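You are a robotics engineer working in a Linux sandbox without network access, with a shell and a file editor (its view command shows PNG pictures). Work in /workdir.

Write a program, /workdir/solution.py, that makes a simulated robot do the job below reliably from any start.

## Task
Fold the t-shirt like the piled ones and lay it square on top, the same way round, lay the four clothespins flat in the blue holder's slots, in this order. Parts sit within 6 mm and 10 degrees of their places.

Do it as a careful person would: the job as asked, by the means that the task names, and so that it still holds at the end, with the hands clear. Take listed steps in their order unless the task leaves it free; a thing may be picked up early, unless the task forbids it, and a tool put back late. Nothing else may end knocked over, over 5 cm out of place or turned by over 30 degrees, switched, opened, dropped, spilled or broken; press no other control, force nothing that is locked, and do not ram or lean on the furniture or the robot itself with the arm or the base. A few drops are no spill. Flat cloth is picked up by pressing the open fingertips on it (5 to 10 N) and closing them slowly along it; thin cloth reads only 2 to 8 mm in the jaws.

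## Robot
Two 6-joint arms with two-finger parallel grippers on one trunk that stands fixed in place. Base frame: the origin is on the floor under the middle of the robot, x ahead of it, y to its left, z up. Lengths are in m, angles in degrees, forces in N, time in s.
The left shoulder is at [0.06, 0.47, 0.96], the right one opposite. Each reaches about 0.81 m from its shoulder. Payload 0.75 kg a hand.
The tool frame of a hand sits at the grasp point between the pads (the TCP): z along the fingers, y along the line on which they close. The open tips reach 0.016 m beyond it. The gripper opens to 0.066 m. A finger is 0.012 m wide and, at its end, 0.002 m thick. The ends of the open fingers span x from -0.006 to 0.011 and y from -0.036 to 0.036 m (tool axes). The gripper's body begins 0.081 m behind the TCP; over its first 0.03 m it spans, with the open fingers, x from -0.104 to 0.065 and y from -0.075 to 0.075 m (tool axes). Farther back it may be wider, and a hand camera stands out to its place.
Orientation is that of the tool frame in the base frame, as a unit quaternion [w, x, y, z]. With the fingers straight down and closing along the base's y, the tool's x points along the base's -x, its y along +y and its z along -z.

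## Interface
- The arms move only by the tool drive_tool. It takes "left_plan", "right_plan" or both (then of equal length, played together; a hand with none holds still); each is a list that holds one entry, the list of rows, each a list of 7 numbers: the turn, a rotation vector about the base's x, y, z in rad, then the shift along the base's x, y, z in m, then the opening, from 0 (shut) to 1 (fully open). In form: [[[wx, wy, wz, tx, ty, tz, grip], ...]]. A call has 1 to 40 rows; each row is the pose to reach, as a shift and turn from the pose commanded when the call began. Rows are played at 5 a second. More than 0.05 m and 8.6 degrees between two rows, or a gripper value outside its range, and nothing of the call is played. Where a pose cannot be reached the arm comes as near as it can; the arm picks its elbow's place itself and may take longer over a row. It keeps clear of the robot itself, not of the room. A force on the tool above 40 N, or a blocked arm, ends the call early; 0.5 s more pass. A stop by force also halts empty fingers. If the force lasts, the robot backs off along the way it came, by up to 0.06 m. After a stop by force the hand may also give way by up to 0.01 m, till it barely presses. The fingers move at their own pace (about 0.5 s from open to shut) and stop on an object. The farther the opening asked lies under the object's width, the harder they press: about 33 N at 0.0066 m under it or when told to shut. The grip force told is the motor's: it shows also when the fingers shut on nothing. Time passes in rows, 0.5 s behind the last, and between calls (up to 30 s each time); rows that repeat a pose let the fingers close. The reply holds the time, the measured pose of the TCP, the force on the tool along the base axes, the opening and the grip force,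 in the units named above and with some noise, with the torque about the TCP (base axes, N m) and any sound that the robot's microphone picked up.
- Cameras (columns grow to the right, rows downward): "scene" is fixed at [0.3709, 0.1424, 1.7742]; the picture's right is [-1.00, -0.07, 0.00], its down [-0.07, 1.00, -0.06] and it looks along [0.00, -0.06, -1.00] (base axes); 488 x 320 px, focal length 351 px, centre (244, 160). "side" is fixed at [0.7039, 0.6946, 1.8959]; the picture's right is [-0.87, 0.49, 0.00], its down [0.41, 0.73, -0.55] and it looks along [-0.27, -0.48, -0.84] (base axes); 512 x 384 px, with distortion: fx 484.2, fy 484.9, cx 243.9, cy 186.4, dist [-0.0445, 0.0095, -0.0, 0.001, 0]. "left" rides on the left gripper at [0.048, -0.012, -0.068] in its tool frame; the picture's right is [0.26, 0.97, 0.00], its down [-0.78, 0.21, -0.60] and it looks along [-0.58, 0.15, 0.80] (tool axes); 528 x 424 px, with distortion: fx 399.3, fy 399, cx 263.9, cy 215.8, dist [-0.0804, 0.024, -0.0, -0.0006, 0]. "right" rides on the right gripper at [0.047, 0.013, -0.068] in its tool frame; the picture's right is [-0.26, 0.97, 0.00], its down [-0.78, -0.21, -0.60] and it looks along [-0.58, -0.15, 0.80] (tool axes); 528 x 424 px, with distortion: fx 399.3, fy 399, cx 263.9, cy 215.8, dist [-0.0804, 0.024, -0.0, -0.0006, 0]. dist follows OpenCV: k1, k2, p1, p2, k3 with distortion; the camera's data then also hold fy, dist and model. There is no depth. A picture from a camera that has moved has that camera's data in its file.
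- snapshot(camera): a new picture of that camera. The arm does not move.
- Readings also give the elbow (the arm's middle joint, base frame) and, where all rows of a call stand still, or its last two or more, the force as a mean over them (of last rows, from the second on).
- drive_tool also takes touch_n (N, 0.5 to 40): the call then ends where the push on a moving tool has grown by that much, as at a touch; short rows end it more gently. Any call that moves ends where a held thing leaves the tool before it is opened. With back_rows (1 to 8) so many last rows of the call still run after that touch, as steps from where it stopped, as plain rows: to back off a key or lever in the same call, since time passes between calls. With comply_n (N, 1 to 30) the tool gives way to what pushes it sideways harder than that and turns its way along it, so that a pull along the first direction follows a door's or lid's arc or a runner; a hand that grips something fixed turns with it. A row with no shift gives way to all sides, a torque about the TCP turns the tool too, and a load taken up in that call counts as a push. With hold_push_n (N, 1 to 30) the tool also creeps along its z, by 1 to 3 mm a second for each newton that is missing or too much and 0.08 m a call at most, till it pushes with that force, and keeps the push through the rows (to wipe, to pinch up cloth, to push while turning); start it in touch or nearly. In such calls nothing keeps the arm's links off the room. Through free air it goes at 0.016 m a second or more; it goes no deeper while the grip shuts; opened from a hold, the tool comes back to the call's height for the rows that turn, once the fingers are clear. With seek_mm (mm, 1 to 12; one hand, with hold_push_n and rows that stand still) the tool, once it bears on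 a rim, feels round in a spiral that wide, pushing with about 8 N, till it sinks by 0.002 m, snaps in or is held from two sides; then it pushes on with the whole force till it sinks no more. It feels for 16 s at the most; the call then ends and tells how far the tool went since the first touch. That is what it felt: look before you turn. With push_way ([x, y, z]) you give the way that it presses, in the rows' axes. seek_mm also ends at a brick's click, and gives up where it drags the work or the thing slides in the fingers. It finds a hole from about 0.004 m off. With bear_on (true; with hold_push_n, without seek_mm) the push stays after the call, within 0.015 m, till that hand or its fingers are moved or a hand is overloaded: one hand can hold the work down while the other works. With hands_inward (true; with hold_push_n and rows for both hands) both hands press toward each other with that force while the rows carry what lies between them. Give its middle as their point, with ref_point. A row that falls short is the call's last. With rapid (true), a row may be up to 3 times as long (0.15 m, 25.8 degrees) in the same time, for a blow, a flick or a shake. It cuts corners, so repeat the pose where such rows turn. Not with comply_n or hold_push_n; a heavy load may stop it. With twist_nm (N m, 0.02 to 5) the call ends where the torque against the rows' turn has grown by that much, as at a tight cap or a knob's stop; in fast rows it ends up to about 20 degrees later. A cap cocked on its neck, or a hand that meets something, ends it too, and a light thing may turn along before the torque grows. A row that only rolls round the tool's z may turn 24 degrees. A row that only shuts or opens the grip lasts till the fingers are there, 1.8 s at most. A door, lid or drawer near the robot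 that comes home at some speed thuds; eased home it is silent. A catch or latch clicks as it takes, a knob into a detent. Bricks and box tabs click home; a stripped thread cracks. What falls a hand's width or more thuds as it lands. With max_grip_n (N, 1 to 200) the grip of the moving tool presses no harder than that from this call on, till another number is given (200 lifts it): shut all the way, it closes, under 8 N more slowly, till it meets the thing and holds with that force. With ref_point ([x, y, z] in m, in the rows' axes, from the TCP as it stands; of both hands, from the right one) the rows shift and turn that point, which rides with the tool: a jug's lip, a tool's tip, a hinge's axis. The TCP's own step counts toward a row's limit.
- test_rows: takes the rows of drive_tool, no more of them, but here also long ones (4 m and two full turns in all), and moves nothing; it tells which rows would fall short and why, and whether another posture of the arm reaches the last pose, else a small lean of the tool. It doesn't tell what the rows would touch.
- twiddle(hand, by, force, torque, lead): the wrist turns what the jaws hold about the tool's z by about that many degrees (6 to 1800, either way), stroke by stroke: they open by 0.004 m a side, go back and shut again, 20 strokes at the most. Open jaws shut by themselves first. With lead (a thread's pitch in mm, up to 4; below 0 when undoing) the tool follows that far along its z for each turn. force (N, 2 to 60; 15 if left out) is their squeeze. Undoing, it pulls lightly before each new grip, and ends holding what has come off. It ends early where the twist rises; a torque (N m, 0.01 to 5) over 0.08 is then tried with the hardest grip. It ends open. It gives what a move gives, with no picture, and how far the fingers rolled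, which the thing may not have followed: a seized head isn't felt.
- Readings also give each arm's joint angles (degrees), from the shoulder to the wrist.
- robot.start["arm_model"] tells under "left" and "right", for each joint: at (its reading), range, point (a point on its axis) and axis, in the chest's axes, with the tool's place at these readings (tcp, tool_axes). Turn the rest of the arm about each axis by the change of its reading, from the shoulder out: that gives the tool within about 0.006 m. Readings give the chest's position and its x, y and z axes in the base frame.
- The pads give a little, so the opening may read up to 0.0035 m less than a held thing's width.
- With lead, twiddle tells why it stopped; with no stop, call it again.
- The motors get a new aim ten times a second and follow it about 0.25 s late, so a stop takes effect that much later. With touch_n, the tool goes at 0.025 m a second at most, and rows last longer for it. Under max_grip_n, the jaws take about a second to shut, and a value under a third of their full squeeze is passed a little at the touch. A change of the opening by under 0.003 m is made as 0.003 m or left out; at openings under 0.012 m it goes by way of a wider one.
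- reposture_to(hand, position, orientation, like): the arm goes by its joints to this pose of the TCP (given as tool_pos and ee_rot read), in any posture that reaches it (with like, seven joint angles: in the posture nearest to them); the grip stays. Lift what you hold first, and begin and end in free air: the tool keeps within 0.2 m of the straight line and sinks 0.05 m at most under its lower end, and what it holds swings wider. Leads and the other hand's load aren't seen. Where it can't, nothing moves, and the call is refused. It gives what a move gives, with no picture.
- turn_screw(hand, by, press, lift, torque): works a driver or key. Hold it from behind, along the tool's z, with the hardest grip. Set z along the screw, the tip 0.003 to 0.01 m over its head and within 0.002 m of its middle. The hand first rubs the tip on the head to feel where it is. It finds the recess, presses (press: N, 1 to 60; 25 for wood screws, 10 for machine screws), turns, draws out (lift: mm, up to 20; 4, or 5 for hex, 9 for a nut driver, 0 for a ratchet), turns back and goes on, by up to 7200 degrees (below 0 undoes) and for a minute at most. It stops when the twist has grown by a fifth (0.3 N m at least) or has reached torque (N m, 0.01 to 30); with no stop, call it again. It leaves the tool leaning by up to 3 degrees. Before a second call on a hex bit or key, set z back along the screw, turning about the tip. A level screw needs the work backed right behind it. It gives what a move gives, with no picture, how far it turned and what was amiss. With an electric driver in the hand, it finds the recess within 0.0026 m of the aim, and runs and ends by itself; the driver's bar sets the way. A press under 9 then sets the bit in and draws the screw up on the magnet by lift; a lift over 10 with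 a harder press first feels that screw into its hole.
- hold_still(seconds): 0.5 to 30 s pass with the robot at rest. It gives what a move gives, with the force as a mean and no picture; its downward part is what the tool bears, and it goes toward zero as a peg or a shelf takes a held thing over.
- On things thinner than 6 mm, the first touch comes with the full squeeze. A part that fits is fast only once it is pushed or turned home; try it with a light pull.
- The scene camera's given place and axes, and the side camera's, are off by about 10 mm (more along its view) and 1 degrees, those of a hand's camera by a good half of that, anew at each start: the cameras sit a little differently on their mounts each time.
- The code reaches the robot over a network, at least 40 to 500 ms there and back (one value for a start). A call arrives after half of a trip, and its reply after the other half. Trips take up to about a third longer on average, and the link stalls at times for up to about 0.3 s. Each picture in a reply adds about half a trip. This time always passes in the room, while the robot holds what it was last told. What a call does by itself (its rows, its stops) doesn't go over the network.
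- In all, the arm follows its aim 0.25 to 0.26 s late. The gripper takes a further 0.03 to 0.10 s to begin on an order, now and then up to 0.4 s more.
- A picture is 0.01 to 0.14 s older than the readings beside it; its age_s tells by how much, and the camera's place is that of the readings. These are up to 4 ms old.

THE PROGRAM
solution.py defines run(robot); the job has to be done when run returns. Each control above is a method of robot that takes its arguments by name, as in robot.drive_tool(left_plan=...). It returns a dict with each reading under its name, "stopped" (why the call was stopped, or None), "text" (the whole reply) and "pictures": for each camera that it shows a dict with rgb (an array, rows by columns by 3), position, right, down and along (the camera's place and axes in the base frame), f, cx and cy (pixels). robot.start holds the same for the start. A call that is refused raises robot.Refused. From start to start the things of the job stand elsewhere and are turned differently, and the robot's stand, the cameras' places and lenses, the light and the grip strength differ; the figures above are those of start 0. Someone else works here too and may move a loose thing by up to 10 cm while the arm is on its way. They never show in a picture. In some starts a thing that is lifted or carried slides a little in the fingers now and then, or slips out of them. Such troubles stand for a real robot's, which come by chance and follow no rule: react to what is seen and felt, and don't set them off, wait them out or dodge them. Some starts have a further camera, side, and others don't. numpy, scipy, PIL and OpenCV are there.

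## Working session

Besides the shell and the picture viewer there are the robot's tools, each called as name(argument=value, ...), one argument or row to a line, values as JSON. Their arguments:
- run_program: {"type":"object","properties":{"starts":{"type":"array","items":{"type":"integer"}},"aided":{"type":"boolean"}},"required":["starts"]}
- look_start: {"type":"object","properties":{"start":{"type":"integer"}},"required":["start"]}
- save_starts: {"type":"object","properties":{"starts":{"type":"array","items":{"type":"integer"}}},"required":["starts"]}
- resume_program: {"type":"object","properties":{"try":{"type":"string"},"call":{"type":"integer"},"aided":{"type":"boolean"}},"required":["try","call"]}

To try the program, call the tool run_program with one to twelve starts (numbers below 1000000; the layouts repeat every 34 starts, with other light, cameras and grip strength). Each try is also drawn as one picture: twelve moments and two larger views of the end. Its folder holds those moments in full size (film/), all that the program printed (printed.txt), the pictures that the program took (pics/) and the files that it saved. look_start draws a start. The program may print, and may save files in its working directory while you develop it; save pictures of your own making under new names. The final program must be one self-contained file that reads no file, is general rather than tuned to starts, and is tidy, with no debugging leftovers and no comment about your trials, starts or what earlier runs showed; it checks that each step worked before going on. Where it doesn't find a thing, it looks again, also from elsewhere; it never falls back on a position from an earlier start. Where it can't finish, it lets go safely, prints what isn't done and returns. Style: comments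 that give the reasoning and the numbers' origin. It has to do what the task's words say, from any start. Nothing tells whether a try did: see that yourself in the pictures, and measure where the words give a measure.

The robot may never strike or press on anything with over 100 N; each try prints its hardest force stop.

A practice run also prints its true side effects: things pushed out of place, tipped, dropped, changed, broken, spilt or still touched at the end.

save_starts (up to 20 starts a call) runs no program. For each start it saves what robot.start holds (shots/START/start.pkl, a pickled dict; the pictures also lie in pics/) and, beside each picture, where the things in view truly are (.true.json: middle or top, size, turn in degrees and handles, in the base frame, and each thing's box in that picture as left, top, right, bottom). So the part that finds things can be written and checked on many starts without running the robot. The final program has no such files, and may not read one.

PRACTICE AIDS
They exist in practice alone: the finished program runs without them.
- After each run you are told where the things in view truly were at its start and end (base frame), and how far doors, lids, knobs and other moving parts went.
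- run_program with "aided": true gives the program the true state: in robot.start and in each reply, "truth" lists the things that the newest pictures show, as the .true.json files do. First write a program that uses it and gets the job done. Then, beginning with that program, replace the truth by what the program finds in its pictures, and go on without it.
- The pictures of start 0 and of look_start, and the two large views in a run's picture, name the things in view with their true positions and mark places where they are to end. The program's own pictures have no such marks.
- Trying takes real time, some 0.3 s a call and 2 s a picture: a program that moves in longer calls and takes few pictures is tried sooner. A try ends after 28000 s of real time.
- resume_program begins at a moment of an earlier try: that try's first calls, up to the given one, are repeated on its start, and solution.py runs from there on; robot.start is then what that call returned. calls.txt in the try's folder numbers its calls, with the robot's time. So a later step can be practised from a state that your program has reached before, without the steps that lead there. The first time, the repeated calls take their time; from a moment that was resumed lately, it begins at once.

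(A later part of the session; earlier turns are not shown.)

```bash
cd /workdir; cat dev/f1_geom.py dev/f2_cam.py dev/f3_arm.py
```

```text
from collections import namedtuple
from functools import cached_property

import cv2
import numpy as np
from scipy.optimize import least_squares
from scipy.spatial.transform import Rotation

# ---------------------------------------------------------------- geometry
# Metres throughout. Headings and leans are in degrees, joint angles in radians.

TABLE = 0.74                                  # height of the table top
UP = np.array([0.0, 0.0, 1.0])
DOWN = np.diag([-1.0, 1.0, -1.0])             # tool axes, fingers down and closing along y
TIP = np.array([0.003, 0.0, 0.016])           # middle of the fingers' ends, tool frame
FULL_GAP = 0.066


class Unfinished(Exception):
    """A step that could not be done."""


def unit(heading):
    """Level unit vector with this heading."""
    return np.array([np.cos(np.radians(heading)), np.sin(np.radians(heading)), 0.0])


def heading_of(v):
    return float(np.degrees(np.arctan2(v[1], v[0])))


def wrap(angle, period=360.0):
    return (angle + period / 2) % period - period / 2


def turn(rotvec):
    return Rotation.from_rotvec(rotvec).as_matrix()


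def rotvec(R):
    return Rotation.from_matrix(R).as_rotvec()


def about_y(a):
    return np.array([[np.cos(a), 0, np.sin(a)], [0, 1, 0], [-np.sin(a), 0, np.cos(a)]])


def about_z(a):
    return np.array([[np.cos(a), -np.sin(a), 0], [np.sin(a), np.cos(a), 0], [0, 0, 1]])


def tipped(lean, toward):
    """The turn that swings downward fingers by `lean` toward a heading."""
    return turn(unit(toward - 90) * np.radians(lean))


def tool_axes(yaw, lean=0.0, toward=None):
    """Fingers down, the camera facing `yaw`, the jaws closing across it; then leaned."""
    return tipped(lean, yaw if toward is None else toward) @ about_z(np.radians(yaw)) @ DOWN


def blend(R0, R1, share):
    return turn(rotvec(R1 @ R0.T) * share) @ R0


class Frame:
    """A place on the table: u runs along its heading, v to the left of that."""

    def __init__(self, x, y, yaw):
        self.origin, self.yaw = np.array([x, y, TABLE]), yaw
        self.u, self.v = unit(yaw), unit(yaw + 90)

    def __call__(self, u, v, height=0.0):
        return self.origin + u * self.u + v * self.v + height * UP

    def local(self, points):
        return (np.asarray(points) - self.origin) @ np.stack([self.u, self.v], 1)

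    def grid(self, half, step, height=0.0):
        """A level square of points round the origin: rows along u, columns along v."""
        line = np.arange(-round(half / step), round(half / step) + 1) * step
        return self(line[:, None, None], line[:, None], height)

    def shifted(self, u, v, yaw=0.0):
        return frame_at(self(u, v), self.yaw + yaw)


def frame_at(point, yaw):
    return Frame(point[0], point[1], yaw)


def between(a, b, share):
    return frame_at(a.origin + (b.origin - a.origin) * share, a.yaw + wrap(b.yaw - a.yaw) * share)


def apart(a, b):
    """Distance of two points as seen from above."""
    return float(np.hypot(a[0] - b[0], a[1] - b[1]))


def nearest(frames, point, within):
    frame = min(frames, key=lambda frame: apart(frame.origin, point), default=None)
    return frame if frame and apart(frame.origin, point) < within else None


def signed_distance(points, polygon):
    """Distance of 2-D points from an anticlockwise polygon, negative inside."""
    side = np.roll(polygon, -1, 0) - polygon
    to = points[:, None] - polygon
    off = to - np.clip((to * side).sum(-1) / (side * side).sum(-1), 0, 1)[..., None] * side
    size = np.linalg.norm(off, axis=-1)
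    each, k = np.arange(len(points)), size.argmin(1)
    return size[each, k] * np.sign(side[k, 1] * off[each, k, 0] - side[k, 0] * off[each, k, 1])


def box(length, width):
    """An anticlockwise rectangle about the origin."""
    return np.array([[1, -1], [1, 1], [-1, 1], [-1, -1]]) * [length / 2, width / 2]


def hull(points):
    """The anticlockwise convex polygon round points, as seen from above."""
    return cv2.convexHull(np.array(points, np.float32)[:, :2].copy())[:, 0].astype(float)


def footprint(*things):
    """The convex polygon round some things, each a frame and an outline in it."""
    return hull([frame(u, v) for frame, polygon in things for u, v in polygon])


def mirrored(half):
    """An anticlockwise polygon from its left half, given from back to front."""
    return np.array([(u, -v) for u, v in half] + [(u, v) for u, v in half[::-1] if v])


def robust_fit(misses, doubt, scales):
    """Least squares whose misses count less beyond each scale in turn; `doubt` holds the unknowns near 0."""
    x, doubt = np.zeros(len(doubt)), np.asarray(doubt)
    for scale in scales:
        for _ in range(4):
            miss = misses(x)
            slope = np.stack([misses(x + step) - miss for step in np.eye(len(x)) * 1e-5], 1) / 1e-5
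            weight = 1 / (1 + (miss / scale) ** 2) / scale ** 2
            x = x - np.linalg.solve(slope.T @ (slope * weight[:, None]) + np.diag(doubt ** -2.0),
                                    slope.T @ (weight * miss) + x / doubt ** 2)
    return x
# ---------------------------------------------------------------- pictures

class Picture:
    """An image with its lens and the camera's place and axes (right, down, along)."""

    def __init__(self, data):
        self.rgb = data["rgb"]
        self.K = np.array([[data["f"], 0, data["cx"]], [0, data.get("fy", data["f"]), data["cy"]], [0, 0, 1]])
        self.dist = np.array(data.get("dist", np.zeros(5)), float)
        self.place = np.array(data["position"], float)
        self.axes = Rotation.from_matrix(np.stack([data["right"], data["down"], data["along"]], 1)).as_matrix()
        self.hidden = np.zeros(self.rgb.shape[:2], bool)       # what the fingers cover

    def rays(self, pixels):
        """Rays through pixels, in the camera's own axes."""
        if not len(pixels):
            return np.zeros((0, 3))
        flat = cv2.undistortPoints(np.asarray(pixels, float).reshape(-1, 1, 2), self.K, self.dist).reshape(-1, 2)
        return np.c_[flat, np.ones(len(flat))]

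    def pixels(self, points):
        seen = (np.asarray(points) - self.place) @ self.axes
        depth = np.maximum(seen[..., 2], 1e-3)
        x, y = seen[..., 0] / depth, seen[..., 1] / depth
        k1, k2, p1, p2, k3 = self.dist
        r2 = np.minimum(x * x + y * y, 1.5)            # the polynomial folds back far outside the frame
        gain = 1 + k1 * r2 + k2 * r2 ** 2 + k3 * r2 ** 3
        x, y = (x * gain + 2 * p1 * x * y + p2 * (r2 + 2 * x * x),
                y * gain + 2 * p2 * x * y + p1 * (r2 + 2 * y * y))
        return np.clip(np.stack([x, y], -1) * self.K.diagonal()[:2] + self.K[:2, 2], -1e4, 1e4)

    def on_plane(self, pixels, z):
        return meet_plane(self.place, self.rays(pixels) @ self.axes.T, z)

    def sample(self, image, points):
        """What an image of this picture's size shows at a grid of points; 0 outside it."""
        at = self.pixels(points).astype(np.float32)
        return cv2.remap(image.astype(np.float32), at[..., 0], at[..., 1], cv2.INTER_LINEAR)

    def without(self, frame, polygon, height):
        """This picture, with an upright prism in it counted as hidden."""
        corners = self.pixels(np.array([frame(u, v, h) for u, v in polygon for h in (0, height)]))
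        mask = cv2.fillConvexPoly(np.zeros(self.hidden.shape, np.uint8), cv2.convexHull(corners.astype(np.int32)), 1)
        self.hidden = self.hidden | grown(mask, 9)
        return self

    @cached_property
    def kinds(self):
        """Masks of cloth, holder, wood and bare table.

        Ratios of colours keep their values in shadow. In redness, cloth gives over 0.15, the table
        under 0.03 and a pin 0.06 to 0.1 more than the table round it. Only the holder is more blue
        than red; where it glares, it is still 0.15 bluer than the table.
        """
        r, g, b = cv2.split(cv2.GaussianBlur(self.rgb.astype(np.float32), (0, 0), 0.8))
        redness, blueness = (r - g) / (r + g + 30), (b - r) / (b + r + 30)
        cloth, table = (redness > 0.125) & (r > 50), (redness < 0.07) & (g > 50) & (blueness < 0.05)
        usual_red, usual_blue = (np.median(tint[table]) if table.any() else 0.0 for tint in (redness, blueness))
        holder = opened((blueness > 0.05) | ((blueness > usual_blue + 0.15) & (b > 90)), 3)
        holder = ~opened(~np.pad(holder, 51), 51)[51:-51, 51:-51]      # with the pins that lie in it
        table &= ~holder
        # Shadow takes up to 0.04 off the redness of table and pins alike, and so does the holder's blue light.
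        around = cv2.blur(np.where(table, redness, usual_red), (5, 5))
        around = np.where(holder, -1, cv2.morphologyEx(around, cv2.MORPH_OPEN, np.ones((71, 71))))     # wider than a pin
        wood = (redness > np.clip(around, usual_red - 0.04, usual_red) + 0.042) & (r > 25)
        wood &= ~grown(opened(redness > 0.17, 9), 9)           # cloth, with its blurred edge
        kinds = {"cloth": cloth, "holder": holder, "wood": wood, "table": table}
        return {kind: opened(mask, 3) & ~self.hidden for kind, mask in kinds.items()}

    def rim(self, kind):
        """Pixels along the line where a kind of thing meets bare table."""
        by_table = grown(self.kinds["table"], 7)
        by_table[:2], by_table[-2:], by_table[:, :2], by_table[:, -2:] = 0, 0, 0, 0
        found = [np.zeros((0, 2))]
        for contour in contours(self.kinds[kind], 150):
            along = np.roll(contour, -3, 0) - np.roll(contour, 3, 0)
            along = along / np.maximum(np.linalg.norm(along, axis=1), 1e-6)[:, None]
            # A contour runs through a thing's last pixels, about half a pixel inside its edge.
            edge = contour + 0.4 * np.c_[-along[:, 1], along[:, 0]]
            found.append(edge[by_table[contour[:, 1], contour[:, 0]]])
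        return np.concatenate(found)

    def cloth_edge(self, near, inward, height):
        """The point on a line through `near` where bare table gives way to cloth, or None if that does not show."""
        line, u = frame_at(near, inward), np.arange(-0.035, 0.035, 0.0005)
        points = line(u[:, None, None], np.linspace(-0.006, 0.006, 7)[:, None], height)
        cloth, table = (self.sample(self.kinds[kind], points).mean(1) > 0.5 for kind in ("cloth", "table"))
        first = cloth.argmax()
        if cloth[first] and table[max(first - 24, 0):first].any():     # up to 12 mm of deep shadow may lie between
            return line(u[first], 0)


def meet_plane(place, rays, z):
    return place + rays * ((z - place[2]) / np.minimum(rays[:, 2], -1e-3))[:, None]


def grown(mask, size):
    return cv2.dilate(mask.astype(np.uint8), np.ones((size, size), np.uint8)) > 0


def opened(mask, size):
    return cv2.morphologyEx(mask.astype(np.uint8), cv2.MORPH_OPEN, np.ones((size, size), np.uint8)) > 0


def contours(mask, least_area):
    found = cv2.findContours(mask.astype(np.uint8), cv2.RETR_EXTERNAL, cv2.CHAIN_APPROX_NONE)[0]
    return [contour[:, 0] for contour in found if cv2.contourArea(contour) > least_area]


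def thinned(points, most):
    return points[np.linspace(0, len(points) - 1, min(most, len(points))).astype(int)]


# The last 30 mm of a finger as the hand camera sees it (tool frame, y counted from the pad).
FINGER = np.array([[0.0134, 0.0144, -0.014], [0.008, -0.0002, 0.016],
                   [-0.0021, -0.0003, 0.016], [-0.0125, 0.0023, -0.014]])


def finger_mask(picture, mount, gap):
    """The pixels that the fingers cover: their edges run on straight to the picture's border."""
    mask = np.zeros(picture.rgb.shape[:2], np.uint8)
    for side in (-1, 1):
        seen = ((FINGER + [0, gap / 2, 0]) * [1, side, 1] - mount[0]) @ mount[1]
        corners = picture.pixels(picture.place + seen @ picture.axes.T)
        corners[[0, 3]] += 12 * (corners[[0, 3]] - corners[[1, 2]])
        cv2.fillPoly(mask, [corners.astype(np.int32)], 1)
    return grown(mask, 9)


def fit_mount(pictures):
    """A hand camera's true place and axes in the tool frame, from the outline of the open fingers.

    The fingers are what stays dark in all of the camera's pictures: under 0.35 of the usual brightness,
    where the floor has 0.5. Their edge is half way up to the table's.
    """
    first, (place, axes) = pictures[0], pictures[0].given_mount
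    value = cv2.GaussianBlur(np.max([p.rgb.max(2) for p in pictures], 0).astype(np.float32), (0, 0), 0.8)
    dark = grown(value < 0.43 * np.median(value), 3) & (value < 0.6 * np.median(value))
    outlines = sorted(contours(dark, 3000), key=lambda outline: outline[:, 0].mean())
    if len(outlines) != 2:
        raise Unfinished("a hand's camera does not show its fingers")
    ends = []
    for outline in outlines:           # each finger's last 85 px, from the corner farthest from the picture's border
        border = ((outline < 3) | (outline > np.array(value.shape[::-1]) - 4)).any(1)
        tip = outline[np.linalg.norm(outline - outline[border].mean(0), axis=1).argmax()]
        ends.append(first.rays([tip, *outline[~border & (np.linalg.norm(outline - tip, axis=1) < 85)]])[:, :2])

    def misses(x, whole):
        """In pixels, of the whole outline or of that corner. Two fingertips fix the camera's place far better
        than its turn, which is held back."""
        found = [x[:3] / 0.005, x[3:] / 0.003]
        for side, end in zip((-1, 1), ends):
            seen = ((FINGER + [0, first.gap / 2, 0]) * [1, side, 1] - place - x[:3]) @ turn(x[3:]) @ axes
            seen = seen[:, :2] / seen[:, 2:]
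            found.append((signed_distance(end, seen[::-side]) if whole else end[0] - seen[1]) * first.K[0, 0])
        return np.concatenate(found)

    x = np.zeros(6)
    for whole, loss in ((False, "linear"), (True, "soft_l1")):
        x = least_squares(misses, x, loss=loss, x_scale=0.005, args=(whole,)).x
    return place + x[:3], turn(x[3:]) @ axes
# ---------------------------------------------------------------- arms

# Both arms, from robot.start["arm_model"]: the shoulder turns and pitches, the elbow
# pitches, the wrist rolls, pitches and rolls. The rolls of the left arm are mirrored.
SHOULDER = {"left": np.array([0.06, 0.47, 0.96]), "right": np.array([0.06, -0.47, 0.96])}
MIRROR = {"left": -1.0, "right": 1.0}
UPPER_ARM, FOREARM, HAND = np.array([0.06, 0.0, 0.3]), 0.3, 0.2
SHOULDER_STOP, ROLL_STOP = np.radians([70, 175])
# By test_rows, the gripper's body (0.09 behind the fingertips) meets the trunk if its middle comes nearer than this x.
TRUNK = 0.24


def forward(side, q):
    """Fingertip and tool axes at six joint angles."""
    m = MIRROR[side]
    upper = about_z(m * q[0]) @ about_y(q[1])
    fore = upper @ about_y(q[2])
    R = fore @ about_z(m * q[3]) @ about_y(q[4]) @ about_z(m * q[5])
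    return SHOULDER[side] + upper @ UPPER_ARM + fore[:, 2] * FOREARM + R @ (TIP + HAND * UP), R


def inverse(side, tip, R, near):
    """Joint angles for a pose, with the elbow up and the wrist's two rolls close to those of `near`."""
    m = MIRROR[side]
    wrist = tip - R @ (TIP + HAND * UP) - SHOULDER[side]
    swing, out = np.arctan2(wrist[1], wrist[0]), np.hypot(wrist[0], wrist[1])
    a, b, crook = np.linalg.norm(UPPER_ARM), FOREARM, np.arctan2(UPPER_ARM[0], UPPER_ARM[2])
    bend = np.arccos(np.clip((wrist @ wrist - a * a - b * b) / (2 * a * b), -1, 1))
    pitch = np.arctan2(out, wrist[2]) - np.arctan2(b * np.sin(bend), a + b * np.cos(bend)) - crook
    W = (about_z(swing) @ about_y(pitch + bend + crook) @ about_z(m * near[3])).T @ R
    # With the wrist straight to within a few degrees the pose says nothing of the forearm's roll: it stays.
    x, y = W[:2, 2]
    roll = np.arctan2(2 * x * y, x * x - y * y + max(0.06 ** 2 - x * x - y * y, 0)) / 2
    W = about_z(roll).T @ W
    nod = np.arctan2(W[0, 2], W[2, 2])
    W = about_y(nod).T @ W
    last = near[5] + wrap(m * np.arctan2(W[1, 0], W[0, 0]) - near[5], 2 * np.pi)
    return np.array([m * swing, pitch, bend + crook, near[3] + m * roll, nod, last])


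# Friction makes each joint stop short of its command by about this much, in the way it last moved.
DEAD_BAND = np.radians([0.35, 0.58, 0.42, 0.22, 0.22, 0.35])
ROW_STEP, ROW_TURN = 0.036, 6.5        # leaves room under drive_tool's 0.05 m and 8.6 degrees for the above


class Arm:
    """One arm, moved in true fingertip poses: its joints' errors and friction are allowed for."""

    def __init__(self, robot, side, reading):
        self.robot, self.side = robot, side
        self.reading = reading         # the newest readings, shared by both arms
        self.grip = float(np.clip(self.gap / FULL_GAP, 0, 1))
        self.offsets = np.zeros(6)     # true minus read joint angles
        self.shift = np.zeros(3)       # true minus told place of the shoulder
        self.slack = np.zeros(6)       # how far each joint's command is ahead of the joint
        self.mount = None              # the hand camera's place and axes in the tool frame, once calibrated

    @property
    def gap(self):
        return self.reading[self.side + "_finger_gap"]

    @property
    def force(self):
        return np.array(self.reading[self.side + "_contact_force"])

    def read_pose(self):
        w, x, y, z = self.reading[self.side + "_ee_rot"]
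        R = Rotation.from_quat([x, y, z, w]).as_matrix()
        return np.array(self.reading[self.side + "_tool_pos"]) + R @ TIP, R

    @property
    def joints(self):
        told = np.radians(self.reading[self.side + "_joint angles"])[[0, 1, 3, 4, 5, 6]]
        return inverse(self.side, *self.read_pose(), told)      # finer than the told angles

    def pose_at(self, q):
        """The true pose at read joint angles."""
        tip, R = forward(self.side, q + self.offsets)
        return tip + self.shift, R

    def joints_at(self, tip, R, near):
        return inverse(self.side, tip - self.shift, R, near + self.offsets) - self.offsets

    @property
    def tip(self):
        return self.pose_at(self.joints)[0]

    @property
    def axes(self):
        return self.pose_at(self.joints)[1]

    def away(self, point):
        """The heading from the shoulder to a point."""
        return heading_of(point - SHOULDER[self.side])

    def distance(self, point):
        return apart(point, SHOULDER[self.side])

    def easy_yaw(self, point, yaw):
        """Of `yaw` and its opposite, the one that keeps the last joint far from its stops."""
        return self.away(point) + wrap(yaw - self.away(point), 180)

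    def spare(self, tip, R):
        """How far a pose is from the arm's limits: the full stretch, low down the shoulder's stop, and the trunk."""
        wrist = tip - R @ (TIP + HAND * UP) - SHOULDER[self.side] - self.shift
        out, height = np.hypot(wrist[..., 0], wrist[..., 1]), wrist[..., 2]
        elbow = about_y(SHOULDER_STOP + self.offsets[1]) @ UPPER_ARM
        low = elbow[0] + np.sqrt(np.maximum(FOREARM ** 2 - (height - elbow[2]) ** 2, 0)) - 0.004 - out
        high = np.linalg.norm(UPPER_ARM) + FOREARM - 0.008 - np.hypot(out, height)
        return np.minimum(np.where(height < 0.09, low, high), tip[..., 0] - 0.09 * R[0, 2] - TRUNK)

    def first_reachable(self, poses, margin=0.015):
        """The first of some poses with this much to spare, else the one with the most."""
        return max(poses, key=lambda pose: min(self.spare(*pose), margin))

    def reaching(self, tip, R):
        """This pose, its fingers swung as little as it takes toward the slant that reaches farthest out, or in."""
        farthest = tipped(64, self.away(tip) if tip[0] > TRUNK + 0.06 or self.distance(tip) > 0.58 else 180) @ -UP
        axis = np.cross(R[:, 2], farthest)
        swing = axis / max(np.linalg.norm(axis), 1e-9) * np.arctan2(np.linalg.norm(axis), R[:, 2] @ farthest)
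        return self.first_reachable([(tip, turn(swing * share) @ R) for share in np.linspace(0, 1, 65)], 0.012)

    def rows_for(self, poses, grips):
        """drive_tool's rows for true poses; the joint commands and slack that they end on; where each joint last turned."""
        q, slack, rows = self.joints, self.slack, []
        tip0, R0 = forward(self.side, q + slack)
        last, last_R, turned_at = tip0 - R0 @ TIP, R0, q
        for pose, opening in zip(poses, grips):
            goal = self.joints_at(*pose, q)
            ahead = np.where(abs(goal - q) > np.radians(0.04), np.sign(goal - q) * DEAD_BAND, slack)
            turned_at = np.where(ahead * slack <= 0, q, turned_at)
            q, slack = goal, ahead
            tip, R = forward(self.side, q + slack)
            # Where friction or a joint's stop asks for more than one row may do, later rows catch up.
            step, swing = tip - R @ TIP - last, rotvec(R @ last_R.T)
            last = last + step * min(1, 0.048 / max(np.linalg.norm(step), 1e-9))
            last_R = turn(swing * min(1, np.radians(8.3) / max(np.linalg.norm(swing), 1e-9))) @ last_R
            rows.append([*rotvec(last_R @ R0.T), *(last - tip0 + R0 @ TIP), opening])
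        return rows, (q + slack, slack, turned_at)

    def note_slack(self, command, slack, turned_at):
        """A joint that has clearly moved on trails by its whole dead band; any other by what is left over."""
        moving = (self.joints - turned_at) * np.sign(slack) > np.radians(0.3)
        self.slack = np.where(moving, slack, np.clip(command - self.joints, -DEAD_BAND, DEAD_BAND))

    def send(self, rows, **options):
        return play({self: rows}, **options)

    def move(self, way, grip=None, pace=1.0, **options):
        return move({self: way}, grip, pace, **options)

    def set_gap(self, gap, **options):
        """Open or shut the jaws where they are. A call may end early as cloth shifts in them, so it is repeated."""
        for _ in range(3):
            if self.send([[0] * 6 + [min(gap / FULL_GAP, 1)]] * 2, **options):
                break

    def lower(self, tip, R, heights):
        """Down to these heights over a pose, a call each: every step takes out the last one's error without a
        joint having to turn back. False if the hand meets something: it then trails and pushes."""
        for height in heights:
            self.move([(tip + UP * height, R)])
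            if self.tip[2] > tip[2] + height + 0.005 and self.force[2] > 7:
                return False
        return True

    def travel(self, tip, R, grip=None):
        """Through free air by the joints, which keeps the wrist's rolls off their stops, and not lower than need be."""
        # Of the wrist's two postures, the one that nods forward leads on to far and high poses without a half turn.
        postures = [self.joints_at(tip, R, np.radians([0, 0, 0, roll, 0, 0])) for roll in (0, 50, -50)]
        start, goal = self.joints, max(postures, key=lambda q: q[4] > 0 and abs(q[5]) < ROLL_STOP)
        way, floor = [], min(self.tip[2], tip[2])
        for share in np.linspace(0, 1, int(np.degrees(abs(goal - start)).max() / 12) + 2)[1:]:
            point, axes = self.pose_at(start + (goal - start) * share)
            way.append((np.r_[point[:2], max(point[2], floor)], axes))
        return self.move(way, grip)

    def rise(self, height):
        """Straight up to at least this height over the table."""
        tip = np.r_[self.tip[:2], TABLE + height]
        if tip[2] > self.tip[2] + 0.005:
            self.move([self.reaching(tip, self.axes)])

    def park(self):
        """Out of the other arm's way and of the cameras' view."""
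        self.rise(0.14)
        self.travel(SHOULDER[self.side] + [0.26, -0.02 * MIRROR[self.side], 0.06], tool_axes(0), 1.0)

    def look(self):
        """A new picture from the hand camera, placed where the camera truly is."""
        self.reading.update(self.robot.snapshot(camera=self.side))
        picture = Picture(self.reading["pictures"][self.side])
        tip, R = self.read_pose()
        picture.side, picture.joints, picture.gap = self.side, self.joints, self.gap
        picture.given_mount = R.T @ (picture.place - tip) + TIP, R.T @ picture.axes
        if self.mount:
            picture.place, picture.axes = self.camera_at(picture.joints)
            picture.hidden = finger_mask(picture, self.mount, self.gap)
        return picture

    def camera_at(self, q):
        tip, R = self.pose_at(q)
        return tip + R @ (self.mount[0] - TIP), R @ self.mount[1]

    def view(self, spot, distance, yaw, lean=-15, grip=1.0):
        """A picture that shows a spot from this distance, in the part that the open fingers leave free.

        The spot lies 25 degrees off the fingers' way, so a lean of -25 looks straight down.
        """
        camera = self.mount[0] - TIP if self.mount else np.array([0.045, 0.012 * MIRROR[self.side], -0.084])
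        sight = [0.006, 0, 0] - camera                         # between the fingertips, just short of them
        if self.mount:                 # where they sit high in the picture, lower: 140 rows stay above the spot
            _, down, along = self.mount[1].T
            sight += down * max(-0.19 * sight @ along - sight @ down, 0)
        sight = camera + sight * distance / np.linalg.norm(sight)
        choice = [tipped(more, self.away(spot)) @ tool_axes(yaw, lean) for more in sorted(range(-30, 61, 2), key=abs)]
        self.travel(*self.first_reachable([(spot - R @ sight, R) for R in choice], 0.02), grip)
        return self.look()


def play(plans, **options):
    """Play each arm's rows of turn, shift and opening together. True if they ran to their end."""
    lead = next(iter(plans))
    lead.reading.update(lead.robot.drive_tool(
        **{arm.side + "_plan": [np.array(rows, float).tolist()] for arm, rows in plans.items()}, **options))
    for arm, rows in plans.items():
        arm.grip = float(rows[-1][6])
        if lead.reading["stopped"]:
            arm.slack = np.zeros(6)    # a stop sets the command to where the tool got
    return not lead.reading["stopped"]


def move(ways, grip=None, pace=1.0, **options):
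    """Take arms through poses (tip, axes) in step and in straight lines; the opening goes evenly to `grip`."""
    poses = {arm: [(arm.tip, arm.axes)] for arm in ways}
    for goals in zip(*ways.values()):
        legs = [(arm, *poses[arm][-1], *goal) for arm, goal in zip(ways, goals)]
        n = 1
        for _, tip0, R0, tip, R in legs:
            swing = np.linalg.norm(rotvec(R @ R0.T))
            rows = max((np.linalg.norm(tip - tip0) + TIP[2] * swing) / ROW_STEP, np.degrees(swing) / ROW_TURN)
            n = max(n, int(rows / pace) + 1)
        for arm, tip0, R0, tip, R in legs:
            poses[arm] += [(tip0 + (tip - tip0) * k / n, blend(R0, R, k / n)) for k in range(1, n + 1)]
    count = len(next(iter(poses.values())))
    grips = {arm: np.linspace(arm.grip, arm.grip if grip is None else grip, count) for arm in ways}
    for first in range(1, count, 40):
        plans = {arm: arm.rows_for(poses[arm][first:first + 40], grips[arm][first:]) for arm in ways}
        if not play({arm: rows for arm, (rows, _) in plans.items()}, **options):
            return False
        for arm, (_, end) in plans.items():
            arm.note_slack(*end)
    return True
```

```bash
cd /workdir; cat dev/f4_calib.py dev/f5_find.py dev/f6_survey.py
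```

```text
# ---------------------------------------------------------------- the flat shirt, and calibration on it

# Half the outline of the flat shirt as (u from the hem, v from its middle line), measured in the
# hand camera's pictures: hem corner, armpit, the cuff's two ends, shoulder, collar, nape.
SHIRT = mirrored([(0.0, 0.166), (0.265, 0.166), (0.250, 0.204), (0.342, 0.261), (0.3995, 0.163),
                  (0.438, 0.067), (0.449, 0.054), (0.436, 0.026), (0.434, 0.0)])
RIM = 0.003                            # height of the flat shirt's rim

# What is expected of each unknown: six joint offsets, the hand camera's turn about the fingertips,
# and the fingertip's error at HOME. The readings are good to a few millimetres there, whatever the offsets.
ARM_DOUBT = np.r_[np.radians([0.8, 0.6, 0.7, 2.5, 2.5, 2.5, 0.4, 0.4, 0.05]), 0.0025, 0.0015, 0.0025]
HOME = inverse("right", np.array([0.48, -0.42, 0.78]), DOWN, np.zeros(6))


def calibrate(arms, pictures, shirt):
    """Fit the arms' errors, and the shirt's place, to hand pictures of the flat shirt.

    The offsets, a few degrees at the wrist, hardly change during a job, so one fit serves all of it.
    Returns the shirt's frame and each picture's median miss.
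    """
    mounts = {arm: fit_mount([p for p in pictures if p.side == arm.side]) for arm in arms}
    by_side = {arm.side: arm for arm in arms}
    for p in pictures:
        p.hidden = finger_mask(p, mounts[by_side[p.side]], p.gap)
    rims = [p.rays(thinned(p.rim("cloth"), 80)) for p in pictures]

    def misses(x):
        """Sets the arms' errors. For each picture, how far its rim then lies off the outline, as an angle."""
        for arm, own in zip(arms, x[3:].reshape(len(arms), -1)):
            arm.offsets, tilt = own[:6], turn(own[6:9])
            arm.shift = own[9:] + forward(arm.side, HOME)[0] - forward(arm.side, HOME + arm.offsets)[0]
            arm.mount = TIP + tilt @ (mounts[arm][0] - TIP), tilt @ mounts[arm][1]
        frame, found = shirt.shifted(x[0], x[1], np.degrees(x[2])), []
        for p, rays in zip(pictures, rims):
            place, axes = by_side[p.side].camera_at(p.joints)
            points = meet_plane(place, rays @ axes.T, TABLE + RIM)
            found.append(signed_distance(frame.local(points), SHIRT) / np.linalg.norm(points - place, axis=1))
        return found

    doubt = np.concatenate([[0.05, 0.05, 0.1]] + [ARM_DOUBT] * len(arms))
    x = robust_fit(lambda x: np.concatenate(misses(x)), doubt, (0.1, 0.05, 0.025, 0.012, 0.008))
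    return shirt.shifted(x[0], x[1], np.degrees(x[2])), [np.median(abs(miss)) for miss in misses(x) if len(miss)]
# ---------------------------------------------------------------- finding things

# Lengths and widths, measured in the hand camera's pictures. A pin's and a slot's u runs along
# them, the holder's across its slots, and the pile's toward the collars.
PIN, PIN_TOP = box(0.084, 0.016), 0.016
HOLDER, HOLDER_TOP = box(0.132, 0.106), 0.013
SLOT_PITCH, SLOT_FLOOR = 0.032, 0.006       # a slot leaves a pin 3 mm of play on every side
PILE = mirrored([(-0.112, 0.0), (-0.109, 0.06), (-0.102, 0.082), (-0.09, 0.088), (0.0, 0.0915), (0.088, 0.09),
                 (0.099, 0.065), (0.109, 0.048), (0.098, 0.02), (0.096, 0.0)])
PILE_TOP, PILE_RIM = 0.042, 0.03       # its height, and that of the upper shirt's rounded edge
WORKSPACE, WORKSPACE_HALF = Frame(0.5, 0.1, 0), 0.65       # a square that holds all the table within reach


def match_shape(inside, outside, area, step, polygon, band, yaws):
    """How well a shape fits at each cell of a map round the frame `area`, and at each yaw.

    The score is the mean of `inside` within the shape plus that of `outside` in a band round it.
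    Returns a function that gives the best frame and its score, and then strikes that place out.
    """
    plain = Frame(0, 0, 0)
    cells = plain.grid(np.linalg.norm(polygon, axis=1).max() + band + step, step)
    scores = []
    for yaw in yaws:
        off = signed_distance(Frame(0, 0, yaw).local(cells.reshape(-1, 3)), polygon).reshape(len(cells), -1)
        parts = (inside, off <= 0), (outside, (off > band / 3) & (off <= band))
        scores.append(sum(cv2.filter2D(image, -1, (part / part.sum()).astype(np.float32),
                                       borderType=cv2.BORDER_CONSTANT) for image, part in parts))
    best, which = np.max(scores, 0), np.argmax(scores, 0)
    places = area.grid(len(best) // 2 * step, step)

    def next_best():
        cell = np.unravel_index(best.argmax(), best.shape)
        frame, score = frame_at(places[cell], area.yaw + yaws[which[cell]]), float(best[cell])
        best[(abs(frame.local(places)) < abs(polygon).max(0) * 1.5).all(-1)] = -1
        return frame, score

    return next_best


def evidence(pictures, kind, points):
    """A map that is 1 where the pictures show a kind of thing, -1 on bare table and 0 where neither is seen."""
    maps = [p.sample(p.kinds[kind] * 1.0 - (p.kinds["table"] & ~p.kinds[kind]), points) for p in pictures]
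    return np.sum(maps, 0) / np.maximum(np.sum(np.abs(maps), 0), 1)


def fit_outline(pictures, kind, frame, polygon, heights, gate=0.025, reach=1.0, stretch=(0.0, 0.0)):
    """Move a frame till an upright prism in it has the outline that the pictures show within `reach` of it.

    `stretch` is the share by which the prism's length and width may differ. The frame that is returned
    has the fitted `outline`, and as `support` the length of it that is seen to fit to 4 mm.
    """
    rim = np.concatenate([[p.on_plane(p.rim(kind), TABLE + h) for h in heights] for p in pictures], 1)
    rim = rim[:, np.linalg.norm(frame.local(rim[0]), axis=1) < reach]

    def moved(x):
        fitted = frame.shifted(x[0], x[1], np.degrees(x[2]))
        fitted.outline = polygon * (1 + x[3:])
        return fitted

    def misses(fitted, rim):
        return np.min([signed_distance(fitted.local(level), fitted.outline) for level in rim], 0)

    rim = rim[:, abs(misses(moved(np.zeros(5)), rim)) < gate]
    used = rim[:, thinned(np.arange(rim.shape[1]), 250)]
    doubt = np.r_[gate, gate, 0.15, np.maximum(stretch, 1e-4)]
    fitted = moved(robust_fit(lambda x: misses(moved(x), used), doubt, (gate * 0.6, gate * 0.25, 0.003)))
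    fitting = rim[0, abs(misses(fitted, rim)) < 0.004]
    fitted.support = len(np.unique((fitting // 0.005), axis=0)) * 0.004    # a line runs about 4 mm through a 5 mm cell
    return fitted


def locate(pictures, kind, polygon, height, yaws, least, step=0.006, ignored=None):
    """The frame where a shape fits the pictures best, or None if its score is under `least`.

    A shape in full view scores 2. `ignored` is the frame of a flat shirt that is left out of the search.
    """
    points = WORKSPACE.grid(WORKSPACE_HALF, step, height)
    seen = evidence(pictures, kind, points)
    if ignored:
        seen[signed_distance(ignored.local(points.reshape(-1, 3)), SHIRT).reshape(seen.shape) < 0.02] = -1
    frame, score = match_shape(seen, -seen, WORKSPACE, step, polygon, 5 * step, yaws)()
    return frame if score > least else None


def find_shirt(pictures):
    """The flat shirt's frame, at the middle of its hem and pointing to its collar, or None."""
    middle = np.array([0.22, 0.0])
    if frame := locate(pictures, "cloth", SHIRT - middle, RIM, range(-45, 46, 5), 0.8, 0.008):
        return fit_outline(pictures, "cloth", frame, SHIRT - middle, [RIM]).shifted(*-middle)


def find_pile(pictures, shirt):
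    """The pile's rough frame, which may be the wrong way round, or None."""
    return locate(pictures, "cloth", PILE, PILE_RIM, range(-90, 90, 5), 1.45, ignored=shirt)


def find_holder(pictures):
    """The holder's frame, or None."""
    if frame := locate(pictures, "holder", HOLDER, 0.008, range(-90, 90, 6), 1.1, 0.004):
        return fit_outline(pictures, "holder", frame, HOLDER, [0.001, HOLDER_TOP])


def slots_of(holder):
    return [holder.shifted(SLOT_PITCH * k, 0, 90) for k in (-1.5, -0.5, 0.5, 1.5)]


def measure_pin(picture, pin, height):
    """The middle and axis of the wood round a frame, or None unless that has a pin's size."""
    step, length = 0.0005, np.ptp(PIN[:, 0])
    for _ in range(4):
        wood = picture.sample(picture.kinds["wood"], pin.grid(0.065, step, height + PIN_TOP / 2)) > 0.5
        line = np.linspace(-0.065, 0.065, len(wood))
        wood[:, abs(line) > 0.0155] = False
        rows = np.flatnonzero(wood.any(1))
        rows = max(np.split(rows, np.flatnonzero(np.diff(rows) * step > 0.004) + 1), key=len)
        if wood[rows].sum() * step ** 2 < 0.0006:              # half of what a pin covers
            return None
        # Seen at a slant, an end's top or foot stands out beyond its place at half height.
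        ends = line[rows[[0, -1]]]
        slant = abs(ends - pin.local(picture.place)[0]) / (picture.place[2] - TABLE - height)
        ends = ends + slant * [PIN_TOP / 2, -PIN_TOP / 2]
        if ends[1] - ends[0] > length + 0.008:                 # a neighbour touches one end: go by the other
            ends = ends[0] + [0, length] if -ends[0] < ends[1] else ends[1] - [length, 0]
            rows = rows[(line[rows] > ends[0] + 0.004) & (line[rows] < ends[1] - 0.004)]
        low, high = line[wood[rows].argmax(1)], -line[wood[rows, ::-1].argmax(1)]
        # Medians over each half are not misled by the end of a neighbour.
        back, front = (np.median(half) for half in np.array_split((low + high) / 2, 2))
        pin = pin.shifted(ends.mean(), (back + front) / 2, np.degrees(np.arctan2(front - back, length / 2)))
    straight = np.percentile(abs(low + high) / 2, 65) < 0.0025
    whole = abs(line[rows[[0, -1]]]).max() < 0.055 and len(rows) * step > length - 0.012
    return pin if straight and whole and 0.01 < np.median(high - low) < 0.029 else None


# From above, a flat pin shows the gap between its halves: 155 mm2 or more, within a width of 16.5 mm.
# One that leans on a rib shows 110 mm2 at most, within 18.5 mm or more; one on its side hardly any.
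FLAT_HOLLOW, FLAT_WIDTH = 130e-6, 0.0175


def pin_shape(picture, pin, height):
    """The area of the gap between a pin's halves, and its width, as the picture shows them."""
    step = 0.0005
    wood = picture.sample(picture.kinds["wood"], pin.grid(0.05, step, height + PIN_TOP)) > 0.5
    wood = wood[:, abs(np.linspace(-0.05, 0.05, len(wood))) < 0.0152]
    rows = wood[wood.any(1)]
    width = rows.shape[1] - rows.argmax(1) - rows[:, ::-1].argmax(1)
    return (width - rows.sum(1)).sum() * step ** 2, np.median(width) * step


def find_pins(picture, near, half, height=0.0):
    """Frames of the pins that show whole within `half` of a point, lying `height` above the table."""
    area, kinds = frame_at(near, 0), picture.kinds
    wood, clear = (picture.sample(mask, area.grid(half, 0.002, height + PIN_TOP / 2))
                   for mask in (kinds["wood"], grown(kinds["table"] | kinds["holder"], 5) & ~kinds["wood"]))
    next_best, pins = match_shape(wood, clear, area, 0.002, PIN, 0.014, range(-90, 90, 6)), []
    while (match := next_best())[1] > 1.25:
        pin = measure_pin(picture, match[0], height)
        if pin and not nearest(pins, pin.origin, 0.018):
            pins.append(pin)
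    return pins
# ---------------------------------------------------------------- the survey

# Views of the flat shirt as (u, v, distance, yaw, lean). They differ widely in the wrist's three
# angles, which is what tells the joints' offsets apart.
SHIRT_VIEWS = {
    "left": [(0.2, 0, 0.42, -15, -10), (0.25, 0.1, 0.3, -60, 0), (0.1, -0.05, 0.3, -90, -20),
             (0.3, -0.17, 0.25, -20, 20), (0.28, 0.1, 0.3, 60, 0), (0.02, 0.12, 0.2, 80, -10)],
    "right": [(0.2, -0.1, 0.45, 45, 10), (0.3, -0.2, 0.3, 40, 25), (0.2, -0.1, 0.45, 80, 10),
              (0.05, -0.12, 0.3, 130, 0), (0.02, -0.16, 0.2, 50, 0)]}

# Views that between them cover the table on the shirt's right, as (u, v, yaw).
TABLE_VIEWS = [(0.02, -0.3, 10), (0.3, -0.45, 20), (0.02, -0.48, 0), (0.2, -0.28, 40), (0.25, -0.55, -10),
               (0.05, -0.4, 90), (0.15, -0.55, 90), (0.2, -0.4, -40), (0.1, -0.12, 60), (-0.08, -0.36, 45)]


def sight_shirt(robot, left):
    """The flat shirt's rough frame from the fixed camera, if need be with the left hand's."""
    pictures = [Picture(robot.snapshot(camera="scene")["pictures"]["scene"])]
    spots = [[0.45, 0.3, TABLE], [0.5, 0.0, TABLE], [0.65, 0.45, TABLE]]
    while not (shirt := find_shirt(pictures)):
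        if not spots:
            raise Unfinished("no flat shirt found")
        pictures.append(left.view(np.array(spots.pop(0)), 0.45, -30, 0))
    return shirt


def survey_shirt(robot, left, right):
    """Find the flat shirt and calibrate both arms on it. Returns its frame.

    A good fit leaves about 0.002 rad in each picture. If one is far off, all are taken once more.
    """
    right.park()
    left.park()
    for judged_by in (np.max, np.median):
        shirt, pictures = sight_shirt(robot, left), []
        for arm in (right, left):
            pictures += [arm.view(shirt(u, v), *how) for u, v, *how in SHIRT_VIEWS[arm.side]]
            arm.park()
        shirt, misses = calibrate([left, right], pictures, shirt)
        if judged_by(misses) < 0.009:
            return shirt
    raise Unfinished("the shirt's outline does not fit the pictures")


def scan(right, shirt):
    """Look at the table from one place after another. Yields all pictures so far after each."""
    pictures = []
    for u, v, yaw in TABLE_VIEWS:
        right.rise(0.14)
        pictures.append(right.view(shirt(u, v), 0.4, yaw, -8))
        yield pictures


def pins_in(pictures):
    """All pins that the pictures show, each as the newest picture has it, and those of them that are sure.

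    What only looks like a pin, such as the shirt's reflection in the floor, shifts from view to view.
    """
    pins = []
    for picture in pictures[::-1]:
        if not hasattr(picture, "pins"):
            picture.pins = find_pins(picture, picture.on_plane([[264, 170]], TABLE)[0], 0.32)
        pins += [pin for pin in picture.pins if not nearest(pins, pin.origin, 0.018)]
    return pins, [pin for pin in pins if sum(bool(nearest(p.pins, pin.origin, 0.012)) for p in pictures) > 1]


class Scene:
    """Where the things were last seen: the flat shirt, the pile, the holder and the pins outside it."""

    def __init__(self, right, shirt):
        self.right, self.shirt, self.pile = right, shirt, None
        self.rims = [PILE_RIM]         # the heights of the edges that make the pile's outline
        for pictures in scan(right, shirt):
            self.pile = self.pile or find_pile(pictures, shirt)
            self.holder, (self.loose, sure) = find_holder(pictures), pins_in(pictures)
            if self.pile and self.holder and len(sure) >= 4:
                self.loose = sure
                break
        if not self.pile or not self.holder:
            raise Unfinished("the pile or the holder was not found")
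        self.measure_pile()
        # Whatever lies between things that stand on the table is table too.
        self.table = footprint((shirt, SHIRT), (self.holder, HOLDER), (self.pile, PILE), *((pin, PIN) for pin in sure))

    def measure_pile(self):
        """Fit the pile's frame to two views of it. The edges that face away from the camera show best.

        A sound fit holds along 0.4 m or more. Under 0.3 m, the pile is sought all round its last place.
        """
        for _ in range(3):
            last = self.pile
            self.right.rise(0.16)
            pictures = [self.right.view(last(-0.04, 0, PILE_TOP), 0.36, last.yaw + yaw, -20) for yaw in (0, 75)]
            self.pile = fit_outline(pictures, "cloth", last, PILE, self.rims, gate=0.04)
            if self.pile.support > 0.3:
                return self.pile
            self.pile = max((fit_outline(pictures, "cloth", last.shifted(u, v), PILE, self.rims, gate=0.04)
                             for u in (-0.07, 0, 0.07) for v in (-0.07, 0, 0.07)), key=lambda fitted: fitted.support)
        raise Unfinished("the pile does not have the outline it should have")
```

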